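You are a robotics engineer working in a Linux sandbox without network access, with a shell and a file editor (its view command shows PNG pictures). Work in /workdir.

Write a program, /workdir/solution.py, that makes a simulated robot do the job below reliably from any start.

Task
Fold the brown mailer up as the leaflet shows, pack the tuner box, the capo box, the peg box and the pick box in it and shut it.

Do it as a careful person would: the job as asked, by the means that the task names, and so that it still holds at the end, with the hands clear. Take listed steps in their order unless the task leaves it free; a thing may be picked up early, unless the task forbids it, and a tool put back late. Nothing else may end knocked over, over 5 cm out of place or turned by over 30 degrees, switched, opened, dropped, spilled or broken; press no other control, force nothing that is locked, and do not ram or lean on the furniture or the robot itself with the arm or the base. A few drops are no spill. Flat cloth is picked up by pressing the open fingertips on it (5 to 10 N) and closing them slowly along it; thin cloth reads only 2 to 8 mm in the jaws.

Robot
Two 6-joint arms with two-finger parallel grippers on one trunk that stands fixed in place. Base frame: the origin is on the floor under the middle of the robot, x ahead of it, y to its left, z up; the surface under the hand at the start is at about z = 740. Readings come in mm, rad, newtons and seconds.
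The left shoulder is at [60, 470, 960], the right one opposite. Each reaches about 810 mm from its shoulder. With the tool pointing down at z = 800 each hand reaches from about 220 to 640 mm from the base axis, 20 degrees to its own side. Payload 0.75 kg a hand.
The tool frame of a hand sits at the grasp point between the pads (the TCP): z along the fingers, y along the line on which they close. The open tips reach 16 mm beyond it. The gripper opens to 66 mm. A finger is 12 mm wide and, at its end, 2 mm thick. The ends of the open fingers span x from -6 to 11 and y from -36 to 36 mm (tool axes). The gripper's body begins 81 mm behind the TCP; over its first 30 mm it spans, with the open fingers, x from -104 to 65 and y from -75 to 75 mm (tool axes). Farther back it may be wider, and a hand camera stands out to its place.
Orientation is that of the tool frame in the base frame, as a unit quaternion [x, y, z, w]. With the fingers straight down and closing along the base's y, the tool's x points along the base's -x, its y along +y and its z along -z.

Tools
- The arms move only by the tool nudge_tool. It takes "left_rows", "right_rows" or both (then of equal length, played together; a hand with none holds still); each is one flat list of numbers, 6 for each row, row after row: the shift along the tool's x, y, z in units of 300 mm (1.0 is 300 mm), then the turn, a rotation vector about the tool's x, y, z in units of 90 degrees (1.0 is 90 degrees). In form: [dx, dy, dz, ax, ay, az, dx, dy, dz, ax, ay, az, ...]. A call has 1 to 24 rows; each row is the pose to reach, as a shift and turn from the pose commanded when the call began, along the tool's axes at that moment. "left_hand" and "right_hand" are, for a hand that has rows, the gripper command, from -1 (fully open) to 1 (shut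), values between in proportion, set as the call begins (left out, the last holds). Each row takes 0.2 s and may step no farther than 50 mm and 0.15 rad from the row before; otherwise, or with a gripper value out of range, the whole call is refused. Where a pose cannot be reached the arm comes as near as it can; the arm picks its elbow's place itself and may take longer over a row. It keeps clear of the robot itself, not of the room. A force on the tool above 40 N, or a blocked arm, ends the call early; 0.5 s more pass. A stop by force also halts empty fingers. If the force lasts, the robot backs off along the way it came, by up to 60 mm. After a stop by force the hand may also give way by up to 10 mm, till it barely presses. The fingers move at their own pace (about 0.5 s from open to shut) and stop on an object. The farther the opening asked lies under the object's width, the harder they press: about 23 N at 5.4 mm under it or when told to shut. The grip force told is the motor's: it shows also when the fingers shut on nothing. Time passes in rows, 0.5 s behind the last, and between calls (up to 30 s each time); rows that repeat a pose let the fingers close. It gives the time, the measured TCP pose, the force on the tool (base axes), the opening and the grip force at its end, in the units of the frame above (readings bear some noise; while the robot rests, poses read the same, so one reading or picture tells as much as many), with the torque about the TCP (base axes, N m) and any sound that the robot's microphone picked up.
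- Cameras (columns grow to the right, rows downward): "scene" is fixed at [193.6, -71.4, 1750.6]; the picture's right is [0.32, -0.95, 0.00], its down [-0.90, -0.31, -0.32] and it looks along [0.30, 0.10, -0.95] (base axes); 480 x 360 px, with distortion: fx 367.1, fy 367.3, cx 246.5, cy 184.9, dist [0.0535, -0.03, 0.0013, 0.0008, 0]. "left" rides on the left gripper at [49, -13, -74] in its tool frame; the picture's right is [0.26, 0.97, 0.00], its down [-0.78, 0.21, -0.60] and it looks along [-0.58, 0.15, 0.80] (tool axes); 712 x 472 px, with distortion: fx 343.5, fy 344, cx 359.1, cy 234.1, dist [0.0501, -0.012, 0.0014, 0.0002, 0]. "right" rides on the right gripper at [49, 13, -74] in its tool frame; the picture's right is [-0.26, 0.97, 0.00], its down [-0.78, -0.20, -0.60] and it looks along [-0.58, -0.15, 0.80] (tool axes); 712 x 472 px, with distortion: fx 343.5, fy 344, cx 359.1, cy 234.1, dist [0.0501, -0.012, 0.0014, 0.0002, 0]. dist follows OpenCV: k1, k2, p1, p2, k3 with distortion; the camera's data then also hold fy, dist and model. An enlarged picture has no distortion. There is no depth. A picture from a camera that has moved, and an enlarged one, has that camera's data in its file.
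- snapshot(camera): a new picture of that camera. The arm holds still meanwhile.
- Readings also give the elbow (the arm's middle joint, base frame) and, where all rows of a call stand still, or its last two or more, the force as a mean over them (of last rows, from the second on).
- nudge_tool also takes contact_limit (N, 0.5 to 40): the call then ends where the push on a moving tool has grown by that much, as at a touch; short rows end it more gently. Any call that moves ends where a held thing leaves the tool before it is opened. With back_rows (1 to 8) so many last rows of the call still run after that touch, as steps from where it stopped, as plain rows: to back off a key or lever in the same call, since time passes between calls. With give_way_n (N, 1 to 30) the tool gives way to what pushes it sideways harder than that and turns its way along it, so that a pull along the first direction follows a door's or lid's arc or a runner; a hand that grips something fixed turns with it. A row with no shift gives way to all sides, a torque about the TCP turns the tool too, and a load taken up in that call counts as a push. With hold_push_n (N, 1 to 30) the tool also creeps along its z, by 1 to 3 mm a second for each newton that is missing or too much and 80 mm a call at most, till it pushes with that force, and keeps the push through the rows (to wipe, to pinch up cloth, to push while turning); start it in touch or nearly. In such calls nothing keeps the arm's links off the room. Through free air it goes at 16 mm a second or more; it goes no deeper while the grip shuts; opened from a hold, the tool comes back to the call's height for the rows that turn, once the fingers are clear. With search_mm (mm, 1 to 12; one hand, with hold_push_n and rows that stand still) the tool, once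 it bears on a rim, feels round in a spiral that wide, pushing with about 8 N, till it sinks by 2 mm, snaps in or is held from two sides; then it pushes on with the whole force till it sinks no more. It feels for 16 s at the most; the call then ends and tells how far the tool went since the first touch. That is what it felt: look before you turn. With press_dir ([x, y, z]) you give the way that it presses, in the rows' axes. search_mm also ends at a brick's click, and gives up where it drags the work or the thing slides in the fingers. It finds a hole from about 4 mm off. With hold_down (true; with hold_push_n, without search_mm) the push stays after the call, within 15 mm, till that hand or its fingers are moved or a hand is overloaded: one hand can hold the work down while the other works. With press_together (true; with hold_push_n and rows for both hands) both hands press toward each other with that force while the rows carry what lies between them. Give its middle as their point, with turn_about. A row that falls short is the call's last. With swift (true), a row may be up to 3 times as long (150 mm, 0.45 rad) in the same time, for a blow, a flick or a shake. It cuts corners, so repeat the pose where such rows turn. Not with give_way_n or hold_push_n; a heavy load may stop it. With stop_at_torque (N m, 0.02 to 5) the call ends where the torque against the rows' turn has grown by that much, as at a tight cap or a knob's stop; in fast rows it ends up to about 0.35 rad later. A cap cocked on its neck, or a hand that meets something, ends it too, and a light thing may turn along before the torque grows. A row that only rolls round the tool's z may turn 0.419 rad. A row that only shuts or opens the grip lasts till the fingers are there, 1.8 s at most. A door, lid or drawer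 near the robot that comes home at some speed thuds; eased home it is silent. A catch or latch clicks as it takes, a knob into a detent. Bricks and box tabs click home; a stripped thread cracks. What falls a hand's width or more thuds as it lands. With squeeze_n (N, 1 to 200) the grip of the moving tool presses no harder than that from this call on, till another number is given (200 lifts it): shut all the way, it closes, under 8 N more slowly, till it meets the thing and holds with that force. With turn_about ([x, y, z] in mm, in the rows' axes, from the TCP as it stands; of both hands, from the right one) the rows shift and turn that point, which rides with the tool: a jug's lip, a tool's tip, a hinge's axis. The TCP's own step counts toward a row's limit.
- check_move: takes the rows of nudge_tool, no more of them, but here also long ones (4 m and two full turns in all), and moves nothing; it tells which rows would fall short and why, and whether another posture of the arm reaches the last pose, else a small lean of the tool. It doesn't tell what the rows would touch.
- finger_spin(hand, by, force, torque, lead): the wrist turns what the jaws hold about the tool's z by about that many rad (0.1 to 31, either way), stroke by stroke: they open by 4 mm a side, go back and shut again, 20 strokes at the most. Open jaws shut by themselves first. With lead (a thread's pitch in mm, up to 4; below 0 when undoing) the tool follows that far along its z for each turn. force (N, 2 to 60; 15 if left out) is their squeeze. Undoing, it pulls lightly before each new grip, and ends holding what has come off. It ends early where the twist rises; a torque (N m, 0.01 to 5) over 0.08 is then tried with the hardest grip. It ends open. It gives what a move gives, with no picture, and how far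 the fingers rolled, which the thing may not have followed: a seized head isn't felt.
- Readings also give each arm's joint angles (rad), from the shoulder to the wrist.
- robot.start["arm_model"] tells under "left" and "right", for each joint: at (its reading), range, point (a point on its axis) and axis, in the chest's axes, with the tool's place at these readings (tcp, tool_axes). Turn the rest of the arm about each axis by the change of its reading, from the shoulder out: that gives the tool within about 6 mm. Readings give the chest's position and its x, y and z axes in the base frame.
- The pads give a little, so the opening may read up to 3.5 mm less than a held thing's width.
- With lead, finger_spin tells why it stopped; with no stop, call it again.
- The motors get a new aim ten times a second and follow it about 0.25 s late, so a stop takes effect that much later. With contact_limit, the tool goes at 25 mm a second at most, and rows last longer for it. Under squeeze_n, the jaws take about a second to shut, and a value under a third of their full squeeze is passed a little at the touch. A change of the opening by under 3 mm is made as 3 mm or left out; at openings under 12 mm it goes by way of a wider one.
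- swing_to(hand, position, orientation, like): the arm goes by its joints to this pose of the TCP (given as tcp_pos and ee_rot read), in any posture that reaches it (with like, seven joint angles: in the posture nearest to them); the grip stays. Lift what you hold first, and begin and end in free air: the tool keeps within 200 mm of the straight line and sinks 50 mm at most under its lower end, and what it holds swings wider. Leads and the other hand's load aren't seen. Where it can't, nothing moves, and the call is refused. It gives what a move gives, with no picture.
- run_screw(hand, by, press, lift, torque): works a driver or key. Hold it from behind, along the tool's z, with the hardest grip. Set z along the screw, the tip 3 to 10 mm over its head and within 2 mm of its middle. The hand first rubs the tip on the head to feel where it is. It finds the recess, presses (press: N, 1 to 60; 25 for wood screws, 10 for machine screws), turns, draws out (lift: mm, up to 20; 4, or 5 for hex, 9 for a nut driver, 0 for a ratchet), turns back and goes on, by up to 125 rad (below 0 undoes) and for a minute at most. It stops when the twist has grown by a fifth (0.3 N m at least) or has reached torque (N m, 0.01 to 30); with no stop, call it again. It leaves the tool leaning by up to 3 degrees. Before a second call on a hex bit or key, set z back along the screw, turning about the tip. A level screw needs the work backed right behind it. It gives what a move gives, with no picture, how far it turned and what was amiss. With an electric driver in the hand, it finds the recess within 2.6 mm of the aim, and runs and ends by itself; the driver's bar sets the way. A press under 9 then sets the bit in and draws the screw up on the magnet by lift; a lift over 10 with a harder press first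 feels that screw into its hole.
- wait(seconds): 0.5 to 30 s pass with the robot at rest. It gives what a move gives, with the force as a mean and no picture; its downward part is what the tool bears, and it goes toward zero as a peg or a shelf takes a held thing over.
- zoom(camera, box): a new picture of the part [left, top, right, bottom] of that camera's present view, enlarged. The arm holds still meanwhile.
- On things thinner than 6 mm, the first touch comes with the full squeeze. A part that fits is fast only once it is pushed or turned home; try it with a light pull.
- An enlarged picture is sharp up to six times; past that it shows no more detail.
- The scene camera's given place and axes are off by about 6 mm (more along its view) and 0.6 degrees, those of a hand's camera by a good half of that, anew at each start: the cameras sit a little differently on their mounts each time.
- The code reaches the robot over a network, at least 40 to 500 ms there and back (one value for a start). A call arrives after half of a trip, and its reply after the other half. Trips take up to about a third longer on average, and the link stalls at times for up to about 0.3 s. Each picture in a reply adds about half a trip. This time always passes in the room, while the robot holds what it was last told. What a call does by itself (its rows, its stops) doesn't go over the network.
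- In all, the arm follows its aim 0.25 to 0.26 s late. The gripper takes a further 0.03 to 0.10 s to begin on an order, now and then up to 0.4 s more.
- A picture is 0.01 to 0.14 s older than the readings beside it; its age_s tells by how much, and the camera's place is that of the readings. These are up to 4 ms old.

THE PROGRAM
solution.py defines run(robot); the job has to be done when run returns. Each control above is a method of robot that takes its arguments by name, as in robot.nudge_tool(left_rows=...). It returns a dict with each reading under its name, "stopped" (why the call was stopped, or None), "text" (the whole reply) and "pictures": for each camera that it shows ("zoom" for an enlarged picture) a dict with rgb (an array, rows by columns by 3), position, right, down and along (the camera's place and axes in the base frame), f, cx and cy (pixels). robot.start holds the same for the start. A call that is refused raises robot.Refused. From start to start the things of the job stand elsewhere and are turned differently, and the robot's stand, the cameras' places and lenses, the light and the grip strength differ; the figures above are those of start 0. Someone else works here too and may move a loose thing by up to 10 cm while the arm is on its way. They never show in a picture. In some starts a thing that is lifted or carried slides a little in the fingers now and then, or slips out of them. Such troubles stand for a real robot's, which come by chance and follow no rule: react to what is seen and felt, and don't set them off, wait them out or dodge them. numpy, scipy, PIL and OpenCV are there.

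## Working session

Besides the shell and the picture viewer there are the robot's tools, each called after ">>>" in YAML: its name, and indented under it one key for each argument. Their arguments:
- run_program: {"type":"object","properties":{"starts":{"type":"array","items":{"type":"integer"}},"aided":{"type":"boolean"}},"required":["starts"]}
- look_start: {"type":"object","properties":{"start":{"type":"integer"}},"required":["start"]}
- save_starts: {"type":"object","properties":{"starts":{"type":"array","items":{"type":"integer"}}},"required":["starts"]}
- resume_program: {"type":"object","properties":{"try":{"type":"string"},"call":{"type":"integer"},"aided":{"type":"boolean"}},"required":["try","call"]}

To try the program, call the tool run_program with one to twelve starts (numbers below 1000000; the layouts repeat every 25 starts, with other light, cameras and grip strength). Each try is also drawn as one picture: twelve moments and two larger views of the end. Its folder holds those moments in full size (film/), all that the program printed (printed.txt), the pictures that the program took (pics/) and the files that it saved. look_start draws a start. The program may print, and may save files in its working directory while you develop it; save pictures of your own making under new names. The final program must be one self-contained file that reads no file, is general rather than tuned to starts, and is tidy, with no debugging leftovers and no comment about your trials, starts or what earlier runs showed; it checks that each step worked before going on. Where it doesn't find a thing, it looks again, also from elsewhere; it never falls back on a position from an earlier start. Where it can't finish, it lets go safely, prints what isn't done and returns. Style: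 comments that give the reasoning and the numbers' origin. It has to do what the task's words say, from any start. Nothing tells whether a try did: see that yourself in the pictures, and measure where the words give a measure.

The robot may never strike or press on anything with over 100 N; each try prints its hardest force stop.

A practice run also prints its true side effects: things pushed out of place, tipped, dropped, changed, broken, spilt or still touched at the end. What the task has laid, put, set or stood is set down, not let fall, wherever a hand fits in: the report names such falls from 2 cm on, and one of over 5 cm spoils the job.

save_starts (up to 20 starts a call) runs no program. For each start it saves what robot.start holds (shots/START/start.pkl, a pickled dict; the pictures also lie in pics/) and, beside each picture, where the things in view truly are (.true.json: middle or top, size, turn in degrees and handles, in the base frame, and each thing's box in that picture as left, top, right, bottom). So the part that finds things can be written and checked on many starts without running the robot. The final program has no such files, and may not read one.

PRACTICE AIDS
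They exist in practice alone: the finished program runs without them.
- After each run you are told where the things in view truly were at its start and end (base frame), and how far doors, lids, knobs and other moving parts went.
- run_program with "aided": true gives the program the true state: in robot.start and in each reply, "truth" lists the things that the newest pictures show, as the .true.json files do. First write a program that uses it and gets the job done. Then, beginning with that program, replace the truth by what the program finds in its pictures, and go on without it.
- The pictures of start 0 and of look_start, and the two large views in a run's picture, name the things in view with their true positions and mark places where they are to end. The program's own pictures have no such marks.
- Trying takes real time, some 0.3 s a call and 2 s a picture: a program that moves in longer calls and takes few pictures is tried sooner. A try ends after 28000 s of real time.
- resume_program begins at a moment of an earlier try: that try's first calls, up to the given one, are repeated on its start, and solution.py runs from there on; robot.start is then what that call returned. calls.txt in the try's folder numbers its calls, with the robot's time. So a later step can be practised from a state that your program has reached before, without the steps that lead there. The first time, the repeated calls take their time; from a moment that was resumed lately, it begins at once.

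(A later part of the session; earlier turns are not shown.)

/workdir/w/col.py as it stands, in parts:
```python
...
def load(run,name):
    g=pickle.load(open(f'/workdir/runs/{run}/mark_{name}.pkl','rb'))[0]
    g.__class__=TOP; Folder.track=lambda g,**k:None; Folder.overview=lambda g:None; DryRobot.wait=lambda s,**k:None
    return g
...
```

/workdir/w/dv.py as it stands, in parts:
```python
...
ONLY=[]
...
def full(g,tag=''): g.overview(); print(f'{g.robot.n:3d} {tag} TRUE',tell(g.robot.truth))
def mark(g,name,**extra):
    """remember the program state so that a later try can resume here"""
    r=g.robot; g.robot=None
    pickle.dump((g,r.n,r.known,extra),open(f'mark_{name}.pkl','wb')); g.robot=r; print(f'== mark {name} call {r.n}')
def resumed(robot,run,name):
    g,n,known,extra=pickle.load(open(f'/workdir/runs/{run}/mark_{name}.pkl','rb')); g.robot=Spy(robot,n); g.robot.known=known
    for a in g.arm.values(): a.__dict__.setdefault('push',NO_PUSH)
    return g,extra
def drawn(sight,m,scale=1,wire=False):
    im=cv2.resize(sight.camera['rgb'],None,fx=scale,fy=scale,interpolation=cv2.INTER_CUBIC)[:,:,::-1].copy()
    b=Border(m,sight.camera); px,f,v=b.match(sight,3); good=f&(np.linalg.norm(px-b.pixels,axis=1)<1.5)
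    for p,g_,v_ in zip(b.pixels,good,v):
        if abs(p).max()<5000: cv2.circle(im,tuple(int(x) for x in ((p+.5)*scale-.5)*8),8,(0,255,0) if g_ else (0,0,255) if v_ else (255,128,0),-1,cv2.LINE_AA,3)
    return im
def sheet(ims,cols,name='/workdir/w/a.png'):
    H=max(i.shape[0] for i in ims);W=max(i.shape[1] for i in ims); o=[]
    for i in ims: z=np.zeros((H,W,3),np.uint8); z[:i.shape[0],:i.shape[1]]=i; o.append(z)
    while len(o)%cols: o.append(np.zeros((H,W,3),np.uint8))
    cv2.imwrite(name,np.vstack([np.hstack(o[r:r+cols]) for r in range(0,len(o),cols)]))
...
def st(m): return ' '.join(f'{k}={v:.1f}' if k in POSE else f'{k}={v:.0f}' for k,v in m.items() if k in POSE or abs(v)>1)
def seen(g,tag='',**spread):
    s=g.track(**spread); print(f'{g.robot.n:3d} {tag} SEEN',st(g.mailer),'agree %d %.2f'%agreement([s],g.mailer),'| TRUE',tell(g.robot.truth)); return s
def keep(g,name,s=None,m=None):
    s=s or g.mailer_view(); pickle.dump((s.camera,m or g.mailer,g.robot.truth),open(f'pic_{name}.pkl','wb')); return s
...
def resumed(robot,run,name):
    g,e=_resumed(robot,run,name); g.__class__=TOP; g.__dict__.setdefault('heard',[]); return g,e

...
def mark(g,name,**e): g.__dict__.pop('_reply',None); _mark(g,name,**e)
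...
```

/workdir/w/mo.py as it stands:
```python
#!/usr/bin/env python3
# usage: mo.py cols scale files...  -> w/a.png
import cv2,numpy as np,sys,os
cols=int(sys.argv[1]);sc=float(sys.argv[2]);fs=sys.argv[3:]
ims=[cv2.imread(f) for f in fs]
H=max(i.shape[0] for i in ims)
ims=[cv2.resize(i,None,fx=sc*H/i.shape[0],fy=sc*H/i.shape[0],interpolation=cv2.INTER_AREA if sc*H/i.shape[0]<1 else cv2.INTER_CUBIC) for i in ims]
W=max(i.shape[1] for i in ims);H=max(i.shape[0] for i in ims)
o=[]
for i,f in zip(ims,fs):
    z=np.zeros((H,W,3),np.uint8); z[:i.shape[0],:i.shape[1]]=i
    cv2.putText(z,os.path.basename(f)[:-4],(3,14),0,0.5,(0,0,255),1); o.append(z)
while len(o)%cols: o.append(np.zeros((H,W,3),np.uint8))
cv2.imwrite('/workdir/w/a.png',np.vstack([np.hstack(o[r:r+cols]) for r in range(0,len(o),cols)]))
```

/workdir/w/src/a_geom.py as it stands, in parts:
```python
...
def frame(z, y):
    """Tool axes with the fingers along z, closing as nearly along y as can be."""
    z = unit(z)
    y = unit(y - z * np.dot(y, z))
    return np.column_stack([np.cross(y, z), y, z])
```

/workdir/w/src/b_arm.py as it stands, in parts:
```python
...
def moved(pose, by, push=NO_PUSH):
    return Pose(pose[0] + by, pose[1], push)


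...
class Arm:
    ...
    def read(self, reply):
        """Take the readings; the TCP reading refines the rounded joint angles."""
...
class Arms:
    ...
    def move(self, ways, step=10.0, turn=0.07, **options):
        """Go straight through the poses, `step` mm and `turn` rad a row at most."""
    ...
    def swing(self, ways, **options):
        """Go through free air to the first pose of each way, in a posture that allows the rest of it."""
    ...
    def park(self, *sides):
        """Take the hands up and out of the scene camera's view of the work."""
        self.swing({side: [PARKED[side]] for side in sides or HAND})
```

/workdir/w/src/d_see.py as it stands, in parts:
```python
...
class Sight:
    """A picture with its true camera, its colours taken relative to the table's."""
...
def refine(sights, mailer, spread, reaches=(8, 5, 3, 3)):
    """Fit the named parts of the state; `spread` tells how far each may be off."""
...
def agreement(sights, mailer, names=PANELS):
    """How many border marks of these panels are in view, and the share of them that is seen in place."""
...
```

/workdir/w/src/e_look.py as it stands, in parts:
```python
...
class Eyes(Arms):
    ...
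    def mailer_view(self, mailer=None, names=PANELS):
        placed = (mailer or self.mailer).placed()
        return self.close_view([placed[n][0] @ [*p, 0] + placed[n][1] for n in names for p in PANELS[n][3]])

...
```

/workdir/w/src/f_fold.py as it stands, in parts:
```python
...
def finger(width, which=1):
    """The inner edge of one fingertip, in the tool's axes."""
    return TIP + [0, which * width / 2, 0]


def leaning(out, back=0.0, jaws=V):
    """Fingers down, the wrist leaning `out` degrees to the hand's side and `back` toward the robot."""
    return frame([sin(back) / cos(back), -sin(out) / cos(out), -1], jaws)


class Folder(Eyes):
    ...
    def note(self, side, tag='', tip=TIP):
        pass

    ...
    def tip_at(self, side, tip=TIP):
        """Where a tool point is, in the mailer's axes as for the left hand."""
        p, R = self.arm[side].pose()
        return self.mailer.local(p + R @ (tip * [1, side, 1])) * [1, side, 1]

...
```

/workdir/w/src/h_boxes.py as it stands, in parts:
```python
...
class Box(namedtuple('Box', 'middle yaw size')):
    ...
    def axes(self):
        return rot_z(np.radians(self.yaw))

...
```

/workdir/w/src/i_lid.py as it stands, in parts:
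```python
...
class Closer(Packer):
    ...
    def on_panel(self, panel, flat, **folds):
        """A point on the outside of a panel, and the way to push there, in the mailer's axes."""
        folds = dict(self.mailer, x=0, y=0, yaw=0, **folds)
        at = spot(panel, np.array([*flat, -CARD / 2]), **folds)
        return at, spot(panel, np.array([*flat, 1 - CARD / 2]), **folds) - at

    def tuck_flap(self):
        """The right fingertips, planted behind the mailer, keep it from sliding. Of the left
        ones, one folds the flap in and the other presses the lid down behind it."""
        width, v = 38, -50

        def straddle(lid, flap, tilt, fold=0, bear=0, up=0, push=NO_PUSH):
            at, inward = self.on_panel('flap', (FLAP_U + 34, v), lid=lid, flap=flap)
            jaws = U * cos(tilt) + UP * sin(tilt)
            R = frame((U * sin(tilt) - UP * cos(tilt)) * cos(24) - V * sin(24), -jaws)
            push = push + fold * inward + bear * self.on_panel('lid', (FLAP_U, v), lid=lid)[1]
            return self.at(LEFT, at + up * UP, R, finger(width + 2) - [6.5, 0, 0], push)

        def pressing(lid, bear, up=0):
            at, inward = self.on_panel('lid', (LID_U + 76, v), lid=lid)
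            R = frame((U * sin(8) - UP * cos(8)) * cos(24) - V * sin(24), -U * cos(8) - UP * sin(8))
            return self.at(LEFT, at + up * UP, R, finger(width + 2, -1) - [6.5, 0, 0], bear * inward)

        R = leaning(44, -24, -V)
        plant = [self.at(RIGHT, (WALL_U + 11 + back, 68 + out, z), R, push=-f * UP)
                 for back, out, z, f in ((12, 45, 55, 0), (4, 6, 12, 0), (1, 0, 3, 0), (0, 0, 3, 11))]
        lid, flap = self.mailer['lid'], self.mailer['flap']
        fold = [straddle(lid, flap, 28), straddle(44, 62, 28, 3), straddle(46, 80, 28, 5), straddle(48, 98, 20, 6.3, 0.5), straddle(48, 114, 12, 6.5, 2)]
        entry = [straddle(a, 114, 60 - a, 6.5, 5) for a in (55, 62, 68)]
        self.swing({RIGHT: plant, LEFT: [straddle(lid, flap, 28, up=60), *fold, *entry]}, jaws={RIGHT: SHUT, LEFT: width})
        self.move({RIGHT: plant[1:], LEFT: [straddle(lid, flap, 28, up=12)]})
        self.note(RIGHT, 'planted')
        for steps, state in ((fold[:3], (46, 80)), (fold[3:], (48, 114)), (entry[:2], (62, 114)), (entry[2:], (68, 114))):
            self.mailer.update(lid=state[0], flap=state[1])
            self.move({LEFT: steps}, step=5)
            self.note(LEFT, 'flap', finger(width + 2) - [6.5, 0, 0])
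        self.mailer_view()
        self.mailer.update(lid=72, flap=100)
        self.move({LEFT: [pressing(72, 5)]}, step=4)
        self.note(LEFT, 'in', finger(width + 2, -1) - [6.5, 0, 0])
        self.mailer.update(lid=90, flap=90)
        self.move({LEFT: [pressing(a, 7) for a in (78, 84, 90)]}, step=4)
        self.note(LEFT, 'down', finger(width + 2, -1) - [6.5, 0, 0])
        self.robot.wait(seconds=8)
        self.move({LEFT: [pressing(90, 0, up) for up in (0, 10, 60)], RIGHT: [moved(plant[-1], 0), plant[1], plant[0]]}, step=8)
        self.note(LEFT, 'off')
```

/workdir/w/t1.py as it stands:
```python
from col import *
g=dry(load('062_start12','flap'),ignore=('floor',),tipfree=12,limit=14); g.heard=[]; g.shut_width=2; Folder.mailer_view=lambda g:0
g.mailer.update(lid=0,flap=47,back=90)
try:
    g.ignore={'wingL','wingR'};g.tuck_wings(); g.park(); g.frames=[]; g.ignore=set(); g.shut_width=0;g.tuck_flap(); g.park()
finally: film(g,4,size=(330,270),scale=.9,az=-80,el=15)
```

View /workdir/runs/066_start12/film.png

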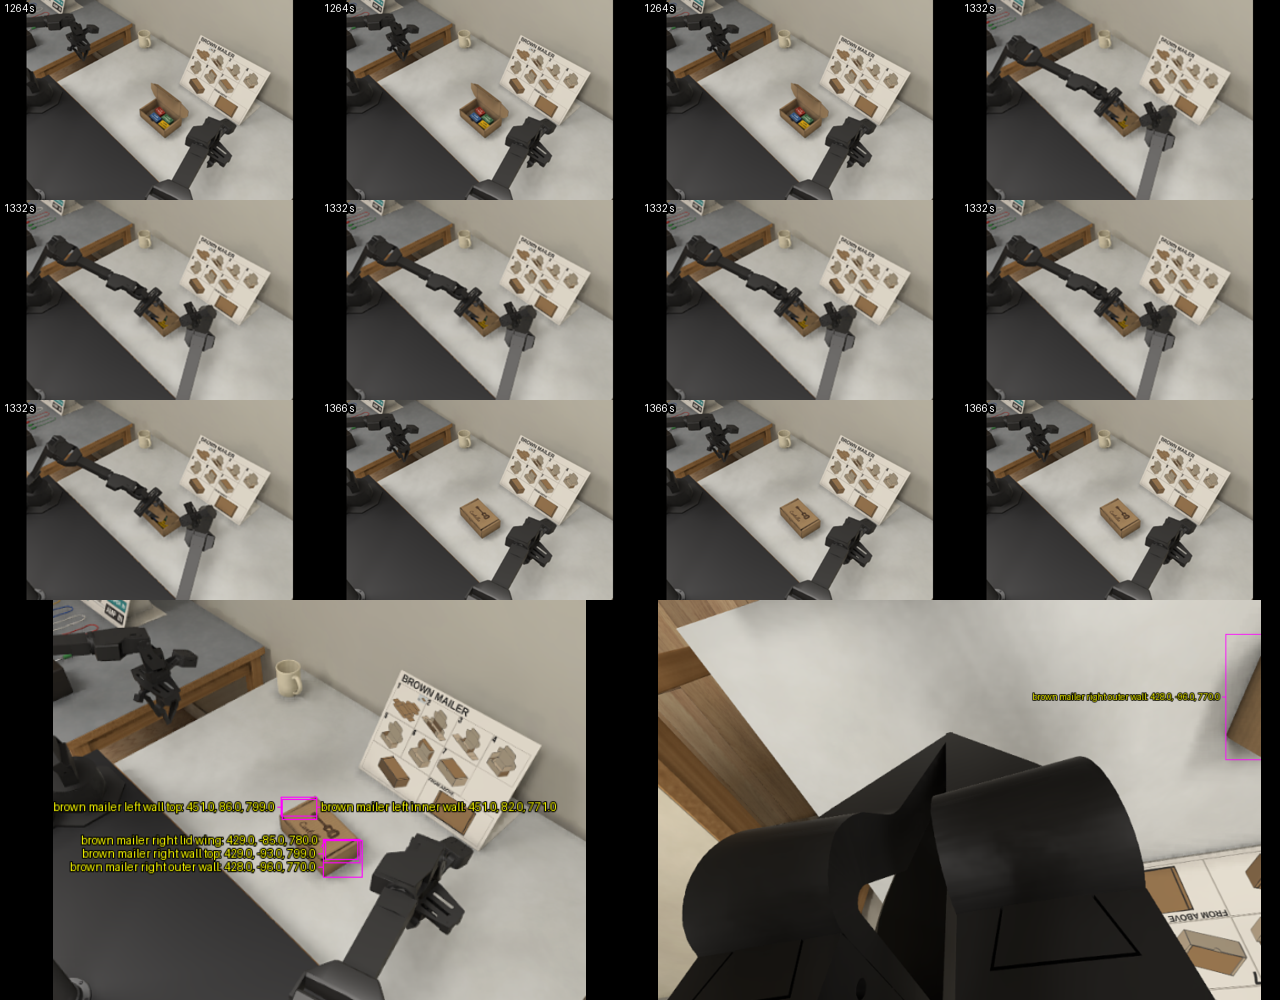

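```bash
cd /workdir; python w/mo.py 2 1.4 runs/066_start12/pics/*.png; grep -n "parts that move" -r runs/066_start12/* | head; ls runs/066_start12
```

```text
calls.txt
film
film.png
mark_shut.pkl
mark_tucked.pkl
pics
printed.txt
solution.py
```

View /workdir/w/a.png

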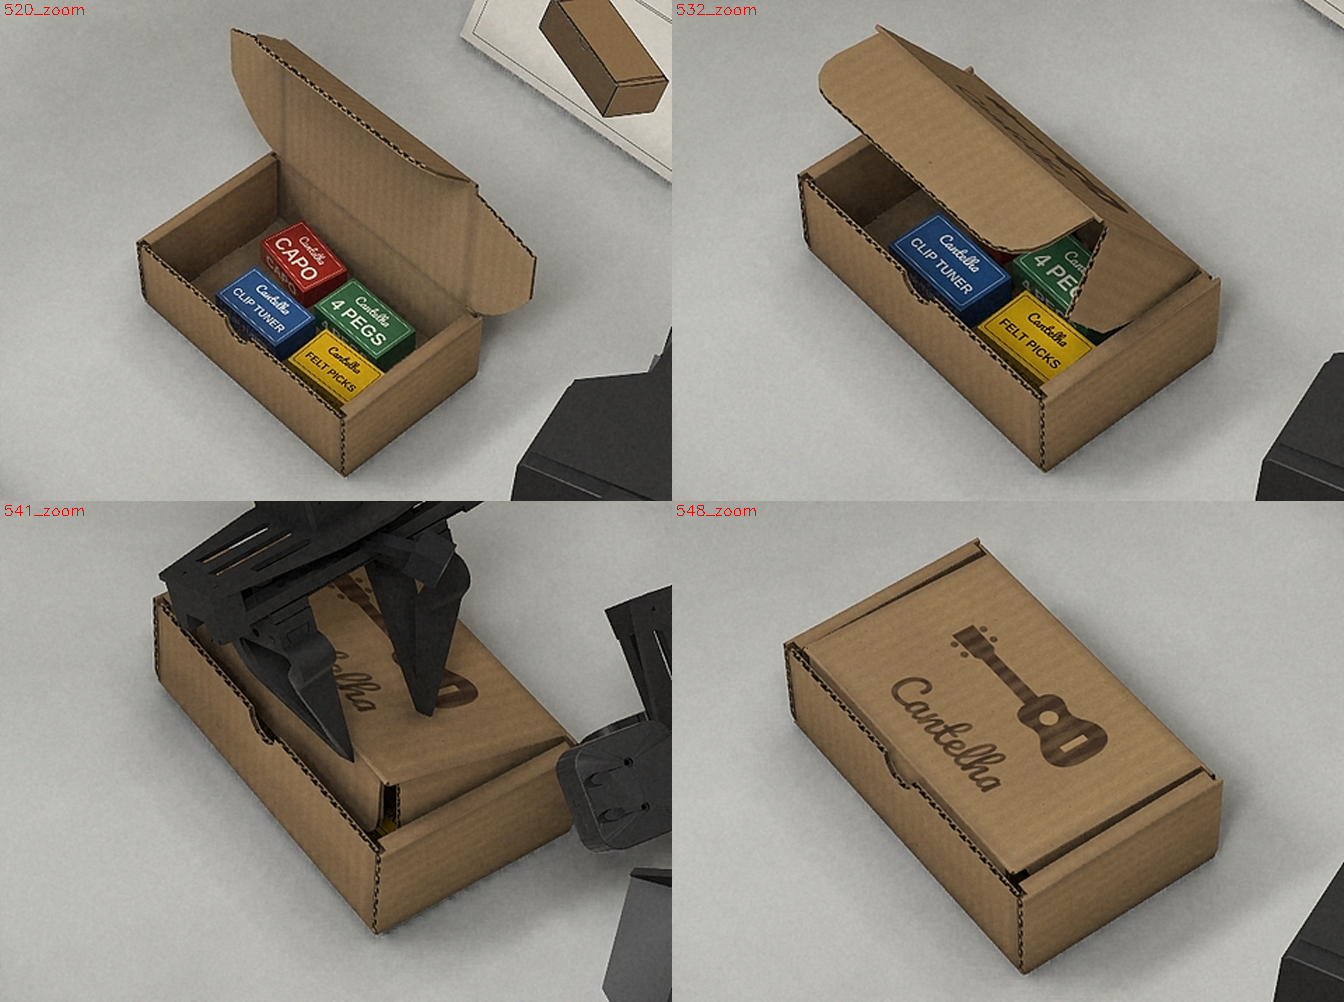

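```bash
cd /workdir/w; python - <<'E'
s=open('src/i_lid.py').read()
i=s.index("        lid, flap = self.mailer['lid'], self.mailer['flap']\n        fold = [straddle")
s=s[:i]+'''        lid, flap = self.mailer['lid'], self.mailer['flap']
        fold = [straddle(lid, flap, 28), straddle(44, 62, 28, 3), straddle(46, 80, 28, 5), straddle(48, 98, 20, 6, 0.5), straddle(48, 114, 12, 6, 2)]
        entry = [straddle(a, 114, 60 - a, 6, 4) for a in (55, 61)]
        along = self.mailer.axes() @ U

        def bracing(steps):
            return [moved(plant[-1], 0, plant[-1].push - 0.75 * max(step.push @ along, 0) * along) for step in steps]

        self.swing({RIGHT: plant, LEFT: [straddle(lid, flap, 28, up=60), *fold, *entry]}, jaws={RIGHT: SHUT, LEFT: width})
        self.move({RIGHT: plant[1:], LEFT: [straddle(lid, flap, 28, up=12)]})
        self.note(RIGHT, 'planted')
        for steps, state in ((fold[:3], (46, 80)), (fold[3:], (48, 114)), (entry[:1], (58, 114)), (entry[1:], (68, 114))):
            self.mailer.update(lid=state[0], flap=state[1])
            self.move({LEFT: steps, RIGHT: bracing(steps)}, step=5)
            self.note(LEFT, 'flap', finger(width + 2) - [6.5, 0, 0]); self.note(RIGHT, 'stop')
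        self.mailer_view()
        self.mailer.update(lid=72, flap=100)
        self.move({LEFT: [pressing(72, 5)], RIGHT: plant[-1:]}, step=4)
        self.note(LEFT, 'in', finger(width + 2, -1) - [6.5, 0, 0])
        self.mailer.update(lid=86, flap=92)
        self.move({LEFT: [pressing(a, 6) for a in (78, 85)]}, step=4)
        self.note(LEFT, 'down', finger(width + 2, -1) - [6.5, 0, 0])
        self.move({LEFT: [pressing(85, 0, up) for up in (0, 10, 60)], RIGHT: [moved(plant[-1], 0), plant[1], plant[0]]}, step=8)
        self.note(LEFT, 'off')

    def press_lid(self):
        """Press the lid home near its front edge. Returns how high it then stands there."""
        R, (at, _) = leaning(25, 0, -V), self.on_panel('lid', (FLAP_U - 16, 0), lid=90)
        way = [self.at(LEFT, at + z * UP, R, push=-f * UP) for z, f in ((70, 0), (14, 0), (4, 3), (0, 10))]
        self.swing({LEFT: way}, jaws={LEFT: SHUT})
        self.move({LEFT: way[1:]}, step=8)
        self.note(LEFT, 'pressed')
        self.robot.wait(seconds=8)
        proud = self.tip_at(LEFT)[2] - at[2]
        self.mailer.update(lid=90, flap=90)
        self.move({LEFT: [moved(way[-1], 0), way[1], way[0]]}, step=8)
        self.note(LEFT, 'off')
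        return proud
'''
open('src/i_lid.py','w').write(s)
E
cat > ../solution.py <<'E'
import sys
sys.path.insert(0,'/workdir/w')
from col import *
def run(robot):
    g,_=resumed(robot,'066_start12','tucked')
    ONLY[:]='back lid flap wingL wingR front'.split()
    g.tuck_flap(); g.park(); seen(g,x=8); print(g.press_lid()); g.park(); seen(g); keep(g,'shut'); mark(g,'shut')
    g.robot.wait(seconds=30); full(g)
E
```

```text
(no output)
```

>>> resume_program:
  try: "066_start12"
  call: 457
  aided: true

```text
start 12: the program ran to its end; ended at 1426 s after 28 calls; force stops 0; side effects: none; picture: runs/067_start12/film.png
truly, at the start (base frame, mm): brown mailer middle [364.0, 46.0, 741.0], turned -64.0 degrees; tuner box middle [396.0, 298.0, 750.0], turned -52.0 degrees; brown mailer inside top [368.0, 48.0, 743.0], turned -64.0 degrees; capo box middle [679.0, 251.0, 749.0], turned -105.0 degrees; peg box middle [641.0, -289.0, 750.0], turned -62.0 degrees; pick box middle [402.0, -353.0, 749.0], turned -76.0 degrees; brown mailer right front ear middle [339.0, -92.0, 741.0], turned to -0.0 degrees (shut 90.0, open 0.0); brown mailer right inner wall middle [444.0, -120.0, 741.0], turned to 0.0 degrees (shut 90.0, open 0.0); brown mailer right wall top middle [431.0, -92.0, 741.0], turned to 0.0 degrees (shut 90.0, open 0.0); brown mailer right outer wall middle [417.0, -64.0, 741.0], turned to -0.0 degrees (shut 90.0, open 0.0); brown mailer right back ear middle [488.0, -21.0, 741.0], turned to 0.0 degrees (shut 90.0, open 0.0); brown mailer left outer wall middle [311.0, 156.0, 741.0], turned to -0.0 degrees (shut 90.0, open 0.0); brown mailer left wall top middle [297.0, 185.0, 741.0], turned to 0.0 degrees (shut 90.0,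 open 0.0); brown mailer front wall middle [289.0, 10.0, 741.0], turned to 0.0 degrees (shut 90.0, open 0.0); brown mailer left back ear middle [389.0, 185.0, 741.0], turned to 0.0 degrees (shut 90.0, open 0.0); brown mailer left front ear middle [240.0, 114.0, 741.0], turned to -0.0 degrees (shut 90.0, open 0.0)
truly, at the end (base frame, mm): pick box middle [409.0, -47.0, 752.0], turned -89.0 degrees; brown mailer right wall top middle [420.0, -95.0, 799.0], turned to 83.1 degrees (shut 90.0, open 0.0); brown mailer left wall top middle [428.0, 86.0, 799.0], turned to 82.9 degrees (shut 90.0, open 0.0); brown mailer right lid wing middle [416.0, -87.0, 793.0], turned to 88.5 degrees (shut 90.0, open 0.0); brown mailer left lid wing middle [424.0, 78.0, 793.0], turned to 88.5 degrees (shut 90.0, open 0.0); brown mailer right outer wall middle [419.0, -98.0, 770.0], turned to 89.6 degrees (shut 90.0, open 0.0); brown mailer left outer wall middle [429.0, 89.0, 770.0], turned to 89.6 degrees (shut 90.0, open 0.0); brown mailer right inner wall middle [420.0, -91.0, 771.0], turned to 96.2 degrees (shut 90.0, open 0.0); brown mailer left inner wall middle [428.0, 82.0, 771.0], turned to 96.3 degrees (shut 90.0, open 0.0); brown mailer tuck flap middle [358.0, -1.0, 807.0], turned to 65.2 degrees (shut 90.0, open 0.0)
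truly, parts that move: brown mailer right front ear turns from 90 (shut) to 0 (open) degrees: -0 at the start, -0 to 89.5 on the way, 89.5 at the end; brown mailer right inner wall turns from 90 (shut) to 0 (open) degrees: 0 at the start, 0 to 96.2 on the way, 96.2 at the end; brown mailer right wall top turns from 90 (shut) to 0 (open) degrees: 0 at the start, 0 to 83.1 on the way, 83.1 at the end; brown mailer right outer wall turns from 90 (shut) to 0 (open) degrees: -0 at the start, -0 to 89.6 on the way, 89.6 at the end; brown mailer right back ear turns from 90 (shut) to 0 (open) degrees: 0 at the start, 0 to 0 on the way, 0 at the end; brown mailer left outer wall turns from 90 (shut) to 0 (open) degrees: -0 at the start, -0 to 89.6 on the way, 89.6 at the end; brown mailer left wall top turns from 90 (shut) to 0 (open) degrees: 0 at the start, 0 to 82.9 on the way, 82.9 at the end; brown mailer front wall turns from 90 (shut) to 0 (open) degrees: 0 at the start, 0 to 91.4 on the way, 91 at the end
ingR=88 @448,-1,-4
461 stop r tip [ 67.6 -69.6   3.4] lag [-1.1  1.6 -0.4] F [ 2.  4. 16.] w 0.0 sq 16.1 back=91 flap=88 front=90 lid=46 wingL=88 wingR=88 @448,-1,-4
462 flap l tip [-21.8 -39.7  94.9] lag [-13.6 -10.3   2.6] F [-5.  4.  3.] w 36.8 sq 3.3 back=91 flap=128 front=90 lid=46 wingL=88 wingR=88 @455,3,-8
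462 stop r tip [ 66.5 -72.    3.2] lag [-0.   4.  -0.2] F [ 3.  1. 19.] w 0.0 sq 16.6 back=91 flap=128 front=90 lid=46 wingL=88 wingR=88 @455,3,-8
463 flap l tip [-21.6 -40.1  90.4] lag [-17.8  -9.9  -4.3] F [-5.  3.  5.] w 37.1 sq 3.5 back=91 flap=135 front=90 lid=51 wingL=88 wingR=88 @455,3,-8
463 stop r tip [ 66.6 -73.2   3.2] lag [-0.1  5.2 -0.2] F [ 5.  2. 19.] w 0.0 sq 16.8 back=91 flap=135 front=90 lid=51 wingL=88 wingR=88 @455,3,-8
464 flap l tip [-19.6 -41.1  87.8] lag [-22.2  -8.9 -11.8] F [-10.   9.  10.] w 41.9 sq 12.3 back=90 flap=138 front=90 lid=54 wingL=88 wingR=88 @455,3,-8
464 stop r tip [ 66.5 -74.    3.1] lag [ 0.   6.  -0.1] F [ 9.  3. 20.] w 0.0 sq 16.2 back=90 flap=138 front=90 lid=54 wingL=88 wingR=88 @455,3,-8
466 in l tip [-10.1 -45.2  87. ] lag [-6.2 -4.8 -3.7] F [-2.  5.  7.] w 40.5 sq 8.8 back=91 flap=138 front=90 lid=58 wingL=88 wingR=88 @428,0,-7
467 down l tip [ -8.7 -48.8  83.8] lag [-11.4  -1.2 -17.4] F [ 3. -1. 18.] w 41.2 sq 11.0 back=90 flap=138 front=90 lid=63 wingL=88 wingR=88 @428,-3,-7 z742 tilt1
  !! call 468 STOP stopped in row 12 (left hand): the held thing left the tool; the commanded pose is now the measured one
471 off l tip [-42.  -57.2 121.6] lag [1.7 1.3 4.6] F [ 5. -7. -1.] w 37.9 sq 0.4 back=91 flap=92 front=90 lid=44 wingL=87 wingR=88 @423,-5,-3
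474  SEEN x=441.1 y=1.1 yaw=-2.4 front=88 back=90 frontearL=89 backearL=89 frontearR=89 backearR=89 outerL=90 topL=83 innerL=97 outerR=90 topR=83 innerR=97 flap=92 lid=86 wingL=88 wingR=88 agree 398 0.09 | TRUE flap=82 wingL=87 wingR=88 @423,-4,-3
477 pressed l tip [-37.7  -2.5  63.7] lag [ 3.   2.5 -3.9] F [-5.  4. 16.] w 0.0 sq 16.3 back=91 flap=50 front=91 lid=86 wingL=89 wingR=89 @423,-4,-3
479 off l tip [-36.2  -0.3 125.3] lag [1.5 0.3 4.5] F [-1. -0. -3.] w 0.0 sq 16.2 back=91 flap=65 front=91 lid=74 wingL=88 wingR=88 @424,-5,-3
3.897349196717073
482  SEEN x=437.9 y=0.2 yaw=-3.5 front=88 back=90 frontearL=89 backearL=89 frontearR=89 backearR=89 outerL=90 topL=83 innerL=97 outerR=90 topR=83 innerR=97 flap=90 lid=90 wingL=88 wingR=88 agree 431 0.09 | TRUE flap=65 wingL=88 wingR=88 @424,-5,-3
== mark shut call 483
485  TRUE flap=65 wingL=88 wingR=88
```

```bash
cd /workdir/w; python - <<'E'
s=open('src/i_lid.py').read()
i=s.index("    def tuck_flap(self):"); j=s.index("    def press_lid(self):")
s=s[:i]+'''    def tuck_flap(self):
        """The right fingertips, planted behind the mailer, keep it from sliding. Of the left
        ones, one folds the flap in and the other presses the lid down behind it."""
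        width, v = 38, -54
        front, rear = (finger(width + 2, which) - [6.5, 0, 0] for which in (1, -1))

        def axes(tilt):
            return frame((U * sin(tilt) - UP * cos(tilt)) * cos(24) - V * sin(24), -U * cos(tilt) - UP * sin(tilt))

        def straddle(lid, flap, tilt, back=0, down=0, up=0):
            at, _ = self.on_panel('flap', (FLAP_U + 34, v), lid=lid, flap=flap)
            return self.at(LEFT, at + up * UP, axes(tilt), front, back * U - down * UP)

        def pressing(lid, tilt, bear, up=0, width=width):
            at, inward = self.on_panel('lid', (LID_U + 68, v), lid=lid)
            return self.at(LEFT, at + up * UP, axes(tilt), finger(width + 2, -1) - [6.5, 0, 0], bear * inward)

        R = leaning(44, -24, -V)
        plant = [self.at(RIGHT, (WALL_U + 9 + back, 64 + out, z), R, push=-f * UP)
                 for back, out, z, f in ((14, 45, 55, 0), (6, 6, 12, 0), (1, 0, 3, 0), (0, 0, 3, 11))]
        lid, flap = self.mailer['lid'], self.mailer['flap']
        fold = [straddle(lid, flap, 28), straddle(44, 62, 28, 0.8, 1.3), straddle(46, 80, 28, 2, 1.8),
                straddle(48, 100, 20, 2.5, 2), straddle(48, 117, 12, 2.2, 2.5)]
        # Friction makes the two tips a firm grip on the corner, so the hand has to turn with the lid.
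        entry = [straddle(a, 117, a - 36, 0.5, 3) for a in (55, 62, 69)]
        self.swing({RIGHT: plant, LEFT: [straddle(lid, flap, 28, up=60), *fold, *entry]}, jaws={RIGHT: SHUT, LEFT: width})
        self.move({RIGHT: plant[1:], LEFT: [straddle(lid, flap, 28, up=12)]})
        self.note(RIGHT, 'planted')
        for steps, state in ((fold[:3], (46, 80)), (fold[3:4], (48, 100)), (fold[4:], (48, 117)), (entry[:2], (62, 117)), (entry[2:], (69, 117))):
            self.mailer.update(lid=state[0], flap=state[1])
            self.move({LEFT: steps}, step=5)
            self.note(LEFT, 'flap', front); self.note(RIGHT, 'stop')
        self.mailer_view()
        self.mailer.update(lid=72, flap=100)
        self.move({LEFT: [pressing(70, 22, 5, width=45), pressing(72, 4, 5, width=45)]}, step=4, jaws={LEFT: 45})
        self.note(LEFT, 'in', rear)
        self.mailer.update(lid=86, flap=92)
        self.move({LEFT: [pressing(a, 0, 7, width=45) for a in (78, 85)]}, step=4)
        self.note(LEFT, 'down', rear)
        self.move({LEFT: [pressing(85, 0, 0, up, 45) for up in (0, 10, 60)], RIGHT: [moved(plant[-1], 0), plant[1], plant[0]]}, step=8)
        self.note(LEFT, 'off')

'''+s[j:]
open('src/i_lid.py','w').write(s)
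E
python t1.py | tail -12
```

```text
<module>:5 n=19    
tuck_flap:116 n=29    
tuck_flap:117 n=10 Rf+/outerR:-3@9 Rf+/back:-2@9 Rf+/backearR:-2@9 Rf-/outerR:1@9 Rf-/back:1@9 Rf-/backearR:2@9   
tuck_flap:121 n=10 Rf+/outerR:-3@0 Rf+/back:-2@0 Rf+/backearR:-2@0 Rf-/outerR:1@0 Rf-/back:1@0 Rf-/backearR:2@0   
tuck_flap:121 n=4 Rf+/outerR:-3@0 Rf+/back:-2@0 Rf+/backearR:-2@0 Rf-/outerR:1@0 Rf-/back:1@0 Rf-/backearR:2@0   
tuck_flap:121 n=3 Rf+/outerR:-3@0 Rf+/back:-2@0 Rf+/backearR:-2@0 Rf-/outerR:1@0 Rf-/back:1@0 Rf-/backearR:2@0   
tuck_flap:121 n=6 Rf+/outerR:-3@0 Lf+/flap:-2@0 Rf+/back:-2@0 Rf+/backearR:-2@0 Lf+/lid:-1@0 Rf-/outerR:1@0   
tuck_flap:121 n=3 Rf+/outerR:-3@0 Rf+/back:-2@0 Rf+/backearR:-2@0 Rf-/outerR:1@0 Rf-/back:1@0 Rf-/backearR:2@0   
tuck_flap:125 n=8 Rf+/outerR:-3@0 Rf+/back:-2@0 Rf+/backearR:-2@0 Rf-/outerR:1@0 Rf-/back:1@0 Rf-/backearR:2@0   
tuck_flap:128 n=5 Rf+/outerR:-3@0 Rf+/back:-2@0 Rf+/backearR:-2@0 Rf-/outerR:1@0 Rf-/back:1@0 Rf-/backearR:2@0   
tuck_flap:130 n=12 Rf+/outerR:-3@0 Rf+/back:-2@0 Rf+/backearR:-2@0 Rf-/outerR:1@0 Rf-/back:1@0 Rf-/backearR:2@0   
<module>:5 n=29    
```

>>> resume_program:
  try: "066_start12"
  call: 457
  aided: true

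```text
start 12: the program ran to its end; ended at 1425 s after 26 calls; force stops 0; side effects: none; picture: runs/068_start12/film.png
truly, at the start (base frame, mm): brown mailer middle [364.0, 46.0, 741.0], turned -64.0 degrees; tuner box middle [396.0, 298.0, 750.0], turned -52.0 degrees; brown mailer inside top [368.0, 48.0, 743.0], turned -64.0 degrees; capo box middle [679.0, 251.0, 749.0], turned -105.0 degrees; peg box middle [641.0, -289.0, 750.0], turned -62.0 degrees; pick box middle [402.0, -353.0, 749.0], turned -76.0 degrees; brown mailer right front ear middle [339.0, -92.0, 741.0], turned to -0.0 degrees (shut 90.0, open 0.0); brown mailer right inner wall middle [444.0, -120.0, 741.0], turned to 0.0 degrees (shut 90.0, open 0.0); brown mailer right wall top middle [431.0, -92.0, 741.0], turned to 0.0 degrees (shut 90.0, open 0.0); brown mailer right outer wall middle [417.0, -64.0, 741.0], turned to -0.0 degrees (shut 90.0, open 0.0); brown mailer right back ear middle [488.0, -21.0, 741.0], turned to 0.0 degrees (shut 90.0, open 0.0); brown mailer left outer wall middle [311.0, 156.0, 741.0], turned to -0.0 degrees (shut 90.0, open 0.0); brown mailer left wall top middle [297.0, 185.0, 741.0], turned to 0.0 degrees (shut 90.0, open 0.0); brown mailer front wall middle [289.0, 10.0, 741.0], turned to 0.0 degrees (shut 90.0, open 0.0); brown mailer left back ear middle [389.0, 185.0, 741.0], turned to 0.0 degrees (shut 90.0, open 0.0); brown mailer left front ear middle [240.0, 114.0, 741.0], turned to -0.0 degrees (shut 90.0, open 0.0)
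truly, at the end (base frame, mm): brown mailer middle [442.0, -3.0, 741.0], turned -94.0 degrees; brown mailer right wall top middle [436.0, -93.0, 799.0], turned to 83.2 degrees (shut 90.0, open 0.0); brown mailer left wall top middle [448.0, 87.0, 799.0], turned to 83.0 degrees (shut 90.0, open 0.0); brown mailer right front ear middle [404.0, -91.0, 769.0], turned to 89.5 degrees (shut 90.0, open 0.0); brown mailer right outer wall middle [435.0, -96.0, 770.0], turned to 89.5 degrees (shut 90.0, open 0.0); brown mailer left outer wall middle [449.0, 90.0, 770.0], turned to 89.5 degrees (shut 90.0, open 0.0); brown mailer right inner wall middle [436.0, -89.0, 771.0], turned to 96.1 degrees (shut 90.0, open 0.0); brown mailer left inner wall middle [448.0, 83.0, 771.0], turned to 96.3 degrees (shut 90.0, open 0.0); brown mailer right lid wing middle [437.0, -85.0, 775.0], turned to 88.8 degrees (shut 90.0, open 0.0); brown mailer left lid wing middle [448.0, 79.0, 775.0], turned to 88.8 degrees (shut 90.0, open 0.0)
truly, parts that move: brown mailer right front ear turns from 90 (shut) to 0 (open) degrees: -0 at the start, -0 to 89.5 on the way, 89.5 at the end; brown mailer right inner wall turns from 90 (shut) to 0 (open) degrees: 0 at the start, 0 to 96.2 on the way, 96.1 at the end; brown mailer right wall top turns from 90 (shut) to 0 (open) degrees: 0 at the start, 0 to 83.2 on the way, 83.2 at the end; brown mailer right outer wall turns from 90 (shut) to 0 (open) degrees: -0 at the start, -0 to 89.5 on the way, 89.5 at the end; brown mailer right back ear turns from 90 (shut) to 0 (open) degrees: 0 at the start, 0 to 0 on the way, 0 at the end; brown mailer left outer wall turns from 90 (shut) to 0 (open) degrees: -0 at the start, -0 to 89.6 on the way, 89.5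 at the end; brown mailer left wall top turns from 90 (shut) to 0 (open) degrees: 0 at the start, 0 to 83 on the way, 83 at the end; brown mailer front wall turns from 90 (shut) to 0 (open) degrees: 0 at the start, 0 to 89.5 on the way, 89.4 at the end
 -66.    3.3] lag [-0.2  2.  -0.3] F [ 2.  3. 18.] w 0.0 sq 16.1 back=91 flap=86 front=90 lid=43 wingR=87 @442,-4,-3
462 flap l tip [-41.8 -53.  102.4] lag [-0.9 -1.  -1.1] F [-9.  8.  1.] w 38.9 sq 0.9 back=91 flap=103 front=90 lid=47 wingR=88 @443,-3,-3
462 stop r tip [ 64.7 -66.    3.3] lag [-0.2  2.  -0.3] F [ 1.  3. 17.] w 0.0 sq 16.8 back=91 flap=103 front=90 lid=47 wingR=88 @443,-3,-3
463 flap l tip [-31.9 -53.4  96.9] lag [-1.8 -0.6 -0. ] F [ 1. -4.  5.] w 37.0 sq 1.4 back=91 flap=124 front=90 lid=47 wingR=88 @443,-3,-4
463 stop r tip [ 64.7 -66.    3.3] lag [-0.2  2.  -0.3] F [ 1.  3. 17.] w 0.0 sq 16.5 back=91 flap=124 front=90 lid=47 wingR=88 @443,-3,-4
464 flap l tip [-39.2 -53.4  72.4] lag [-1.1 -0.6  1.8] F [ 2. -4.  1.] w 38.9 sq 2.8 back=91 flap=123 front=90 lid=62 wingR=88 @443,-2,-4
464 stop r tip [ 64.5 -66.    3.3] lag [-0.   2.  -0.3] F [ 2.  4. 17.] w 0.0 sq 16.4 back=91 flap=123 front=90 lid=62 wingR=88 @443,-2,-4
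465 flap l tip [-42.2 -52.5  58.6] lag [ 0.6 -1.5  3.8] F [-2.  2.  1.] w 39.8 sq 4.1 back=91 flap=120 front=90 lid=71 wingR=88 @443,-2,-4
465 stop r tip [ 64.6 -65.9   3.3] lag [-0.1  1.9 -0.3] F [ 3.  3. 17.] w 0.0 sq 15.7 back=91 flap=120 front=90 lid=71 wingR=88 @443,-2,-4
467 in l tip [-17.9 -51.5  72.8] lag [ 5.7 -2.5  7.7] F [-1.  2.  2.] w 44.8 sq 0.5 back=91 flap=99 front=89 lid=78 wingR=88 @441,-2,-5
468 down l tip [-21.1 -50.2  56.7] lag [ 5.5 -3.8  9. ] F [ 1. -3.  7.] w 44.0 sq 0.0 back=91 flap=88 front=89 lid=91 wingR=89 @440,-1,-5
469 off l tip [-34.9 -59.2 120.7] lag [-0.7 -0.8  7.7] F [ 12. -14.  -1.] w 44.7 sq 0.0 back=91 flap=88 front=89 lid=91 wingR=89 @442,-2,-4
472  SEEN x=438.6 y=3.7 yaw=-3.4 front=88 back=90 frontearL=89 backearL=89 frontearR=89 backearR=89 outerL=90 topL=83 innerL=97 outerR=90 topR=83 innerR=97 flap=92 lid=86 wingL=88 wingR=88 agree 408 0.27 | TRUE wingL=89 wingR=89 @442,-2,-4
475 pressed l tip [-36.2   4.2  56.7] lag [ 1.5 -4.2  3.1] F [-5.  5. 12.] w 0.0 sq 14.4 back=91 flap=88 front=89 lid=91 wingL=89 wingR=89 @442,-2,-4
477 off l tip [-35.9   0.8 123.4] lag [ 1.2 -0.8  6.4] F [ 1. -1. -2.] w 0.0 sq 14.6 back=91 flap=88 front=89 lid=91 wingL=89 wingR=89 @442,-3,-4
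-3.1264680557430893
480  SEEN x=439.0 y=3.1 yaw=-3.5 front=88 back=90 frontearL=89 backearL=89 frontearR=89 backearR=89 outerL=90 topL=83 innerL=97 outerR=90 topR=83 innerR=97 flap=90 lid=90 wingL=88 wingR=88 agree 421 0.27 | TRUE wingL=89 wingR=89 @442,-3,-4
== mark shut call 481
483  TRUE wingL=89 wingR=89 @442,-3,-4
```

```bash
cd /workdir/w; cat > t5.py <<'E'
from dv import *
ims=[]
for run in ('068','067'):
    cam,m,T=pickle.load(open(f'/workdir/runs/{run}_start12/pic_shut.pkl','rb'))
    s=Sight(cam)
    if run=='067': m=refine([s],m.but(x=421,y=0,yaw=-3,lid=74,flap=65),dict(x=5,y=5,yaw=3,lid=4,flap=4))
    ims.append(drawn(s,m,1.4)); print(st(m))
    for n in PANELS: print(n,'%d %.2f'%agreement([s],m,[n]),end=' | ')
    print()
sheet(ims,2)
E
python t5.py
```

```text
x=439.0 y=3.1 yaw=-3.5 front=88 back=90 frontearL=89 backearL=89 frontearR=89 backearR=89 outerL=90 topL=83 innerL=97 outerR=90 topR=83 innerR=97 flap=90 lid=90 wingL=88 wingR=88
floor 0 0.00 | front 106 0.65 | back 2 1.00 | lid 104 0.00 | flap 40 0.00 | backearL 0 0.00 | frontearL 0 0.00 | outerL 4 0.50 | topL 50 0.00 | innerL 24 0.00 | wingL 0 0.00 | backearR 0 0.00 | frontearR 12 0.00 | outerR 46 0.87 | topR 4 0.00 | innerR 2 0.50 | wingR 23 0.00 | 
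x=418.3 y=0.6 yaw=-2.3 front=88 back=90 frontearL=89 backearL=89 frontearR=89 backearR=89 outerL=90 topL=83 innerL=97 outerR=90 topR=83 innerR=97 flap=66 lid=76 wingL=88 wingR=88
floor 0 0.00 | front 31 0.03 | back 2 0.00 | lid 78 0.69 | flap 40 0.97 | backearL 0 0.00 | frontearL 0 0.00 | outerL 3 0.33 | topL 17 0.88 | innerL 1 0.00 | wingL 0 0.00 | backearR 0 0.00 | frontearR 12 0.00 | outerR 51 0.47 | topR 4 0.00 | innerR 2 0.00 | wingR 29 0.10 | 
```

View /workdir/w/a.png

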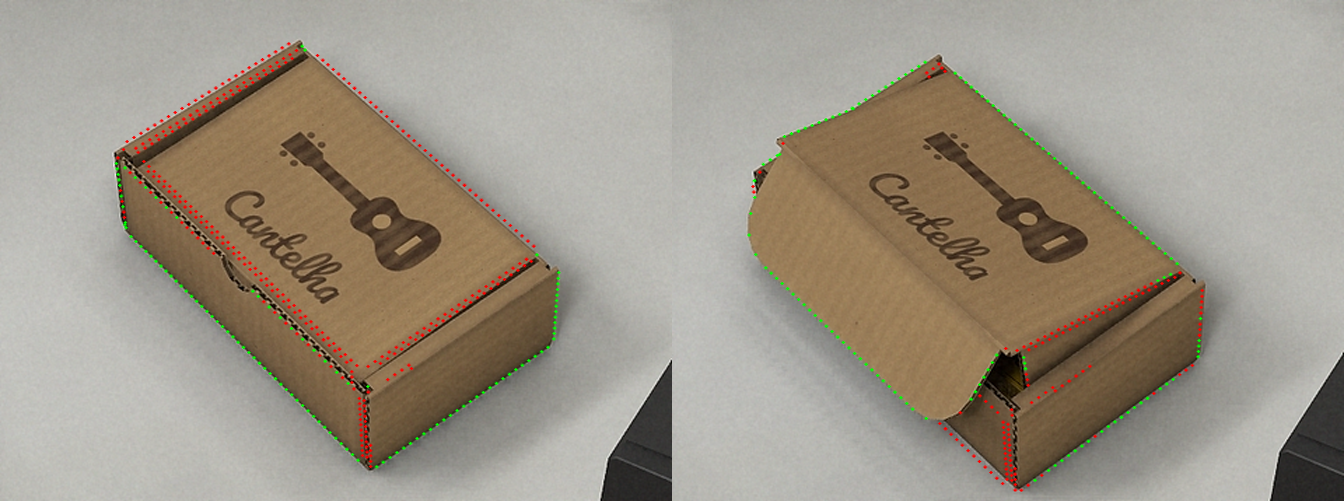

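```bash
cd /workdir/runs; for r in 039 048 049 050 056 057 058 059 062; do echo "--- $r"; tail -n +4 ${r}_start12/solution.py; done
```

```text
--- 039
def run(robot):
    g=Folder(Spy(robot)); g.park(); g.calibrate(); mark(g,'cal')
    for k in range(3):
        g.slide(FOR_FRONT); g.park(); g.mailer=g.look_for_blank()[0]; seen(g)
        if abs(g.mailer['x']-FOR_FRONT['x'])<5 and abs(g.mailer['y']-FOR_FRONT['y'])<10 and abs(g.mailer['yaw']-FOR_FRONT['yaw'])<3: break
    mark(g,'flat')
    g.fold_front(); mark(g,'front')
    g.fold_back(); g.park(); seen(g,x=15,y=15,yaw=6,back=10,lid=10,front=8); full(g); mark(g,'walls')
--- 048
def run(robot):
    g,_=resumed(robot,'039_start12','flat')
    for a in g.arm.values(): a.__dict__.setdefault('in_step',False)
    logging(); g.fold_front(); full(g); mark(g,'front')
    g.fold_back(); g.park(); seen(g,x=15,y=15,yaw=8,front=8,back=8); full(g); mark(g,'walls')
--- 049
def run(robot):
    g,_=resumed(robot,'048_start12','walls')
    for s in (LEFT,RIGHT):
        g.pin(-s); g.fold_ears(s); g.park(s); g.unpin(-s); g.park(-s)
        seen(g,front=8,back=8)
    mark(g,'ears')
    g.pin(RIGHT); g.crease_inner_wall(LEFT); full(g); mark(g,'creased')
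    g.stand_walls(LEFT); full(g); mark(g,'stood')
    g.raise_side(LEFT); full(g); mark(g,'raised')
    g.roll_side(LEFT); full(g); mark(g,'rolled')
--- 050
def run(robot):
    g,_=resumed(robot,'049_start12','creased')
    ONLY[:]='front back frontearL backearL innerL outerL topL'.split()
    g.move({LEFT:[moved(g.arm[LEFT].aim(),np.array([0,50,60.]))]},step=20)
    g.stand_walls(LEFT); full(g); mark(g,'stood')
    g.raise_side(LEFT); full(g); mark(g,'raised')
    g.roll_side(LEFT); full(g); mark(g,'rolled')
--- 056
def run(robot):
    g,_=resumed(robot,'050_start12','raised')
    ONLY[:]='front back innerL outerL topL'.split()
    g.roll_side(LEFT); g.park(LEFT); seen(g,x=12,y=12,yaw=5); mark(g,'left')
    ONLY[:]='front back innerR outerR topR'.split()
    g.pin(LEFT); g.crease_inner_wall(RIGHT); g.raise_side(RIGHT); full(g); mark(g,'raised')
    g.roll_side(RIGHT); g.park(RIGHT); ONLY[:]=[]; seen(g,x=12,y=12,yaw=5); mark(g,'sides')
--- 057
def run(robot):
    g,_=resumed(robot,'056_start12','left')
    ONLY[:]='front back innerR outerR topR'.split()
    g.pin(LEFT); g.crease_inner_wall(RIGHT); g.raise_side(RIGHT); full(g); mark(g,'raised')
    g.roll_side(RIGHT); g.park(RIGHT); ONLY[:]=[]; seen(g,x=12,y=12,yaw=5); mark(g,'sides')
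--- 058
def run(robot):
    g,_=resumed(robot,'057_start12','sides'); g.boxes={}; g.packed=[]
    ONLY[:]='back lid'.split()
    g.mailer.update(back=88,front=88,outerL=90,topL=83,innerL=97,outerR=90,topR=83,innerR=97)
    boxes(g); g.clear_table(); boxes(g); print(g.boxes); mark(g,'cleared')
    g.pack(); boxes(g); seen(g); mark(g,'packed')
--- 059
def run(robot):
    g,_=resumed(robot,'058_start12','cleared')
    ONLY[:]='back lid'.split()
    g.pack(); boxes(g); seen(g); mark(g,'packed')
--- 062
def run(robot):
    g,_=resumed(robot,'060_start12','shifted')
    ONLY[:]='back lid flap wingL wingR front'.split()
    g.shift_tray(dict(x=440,y=0,yaw=0)); g.park(); seen(g); mark(g,'shifted')
    g.crease_flap(); g.park(LEFT); seen(g,flap=10,lid=3); mark(g,'flap')
    g.tuck_wings(); g.park(); s=seen(g,x=12,lid=10,flap=5); mark(g,'tucked')
    if agreement([s],g.mailer)[1]>0.3:
        g.tuck_flap(); g.park(); seen(g,lid=10); mark(g,'shut')
```

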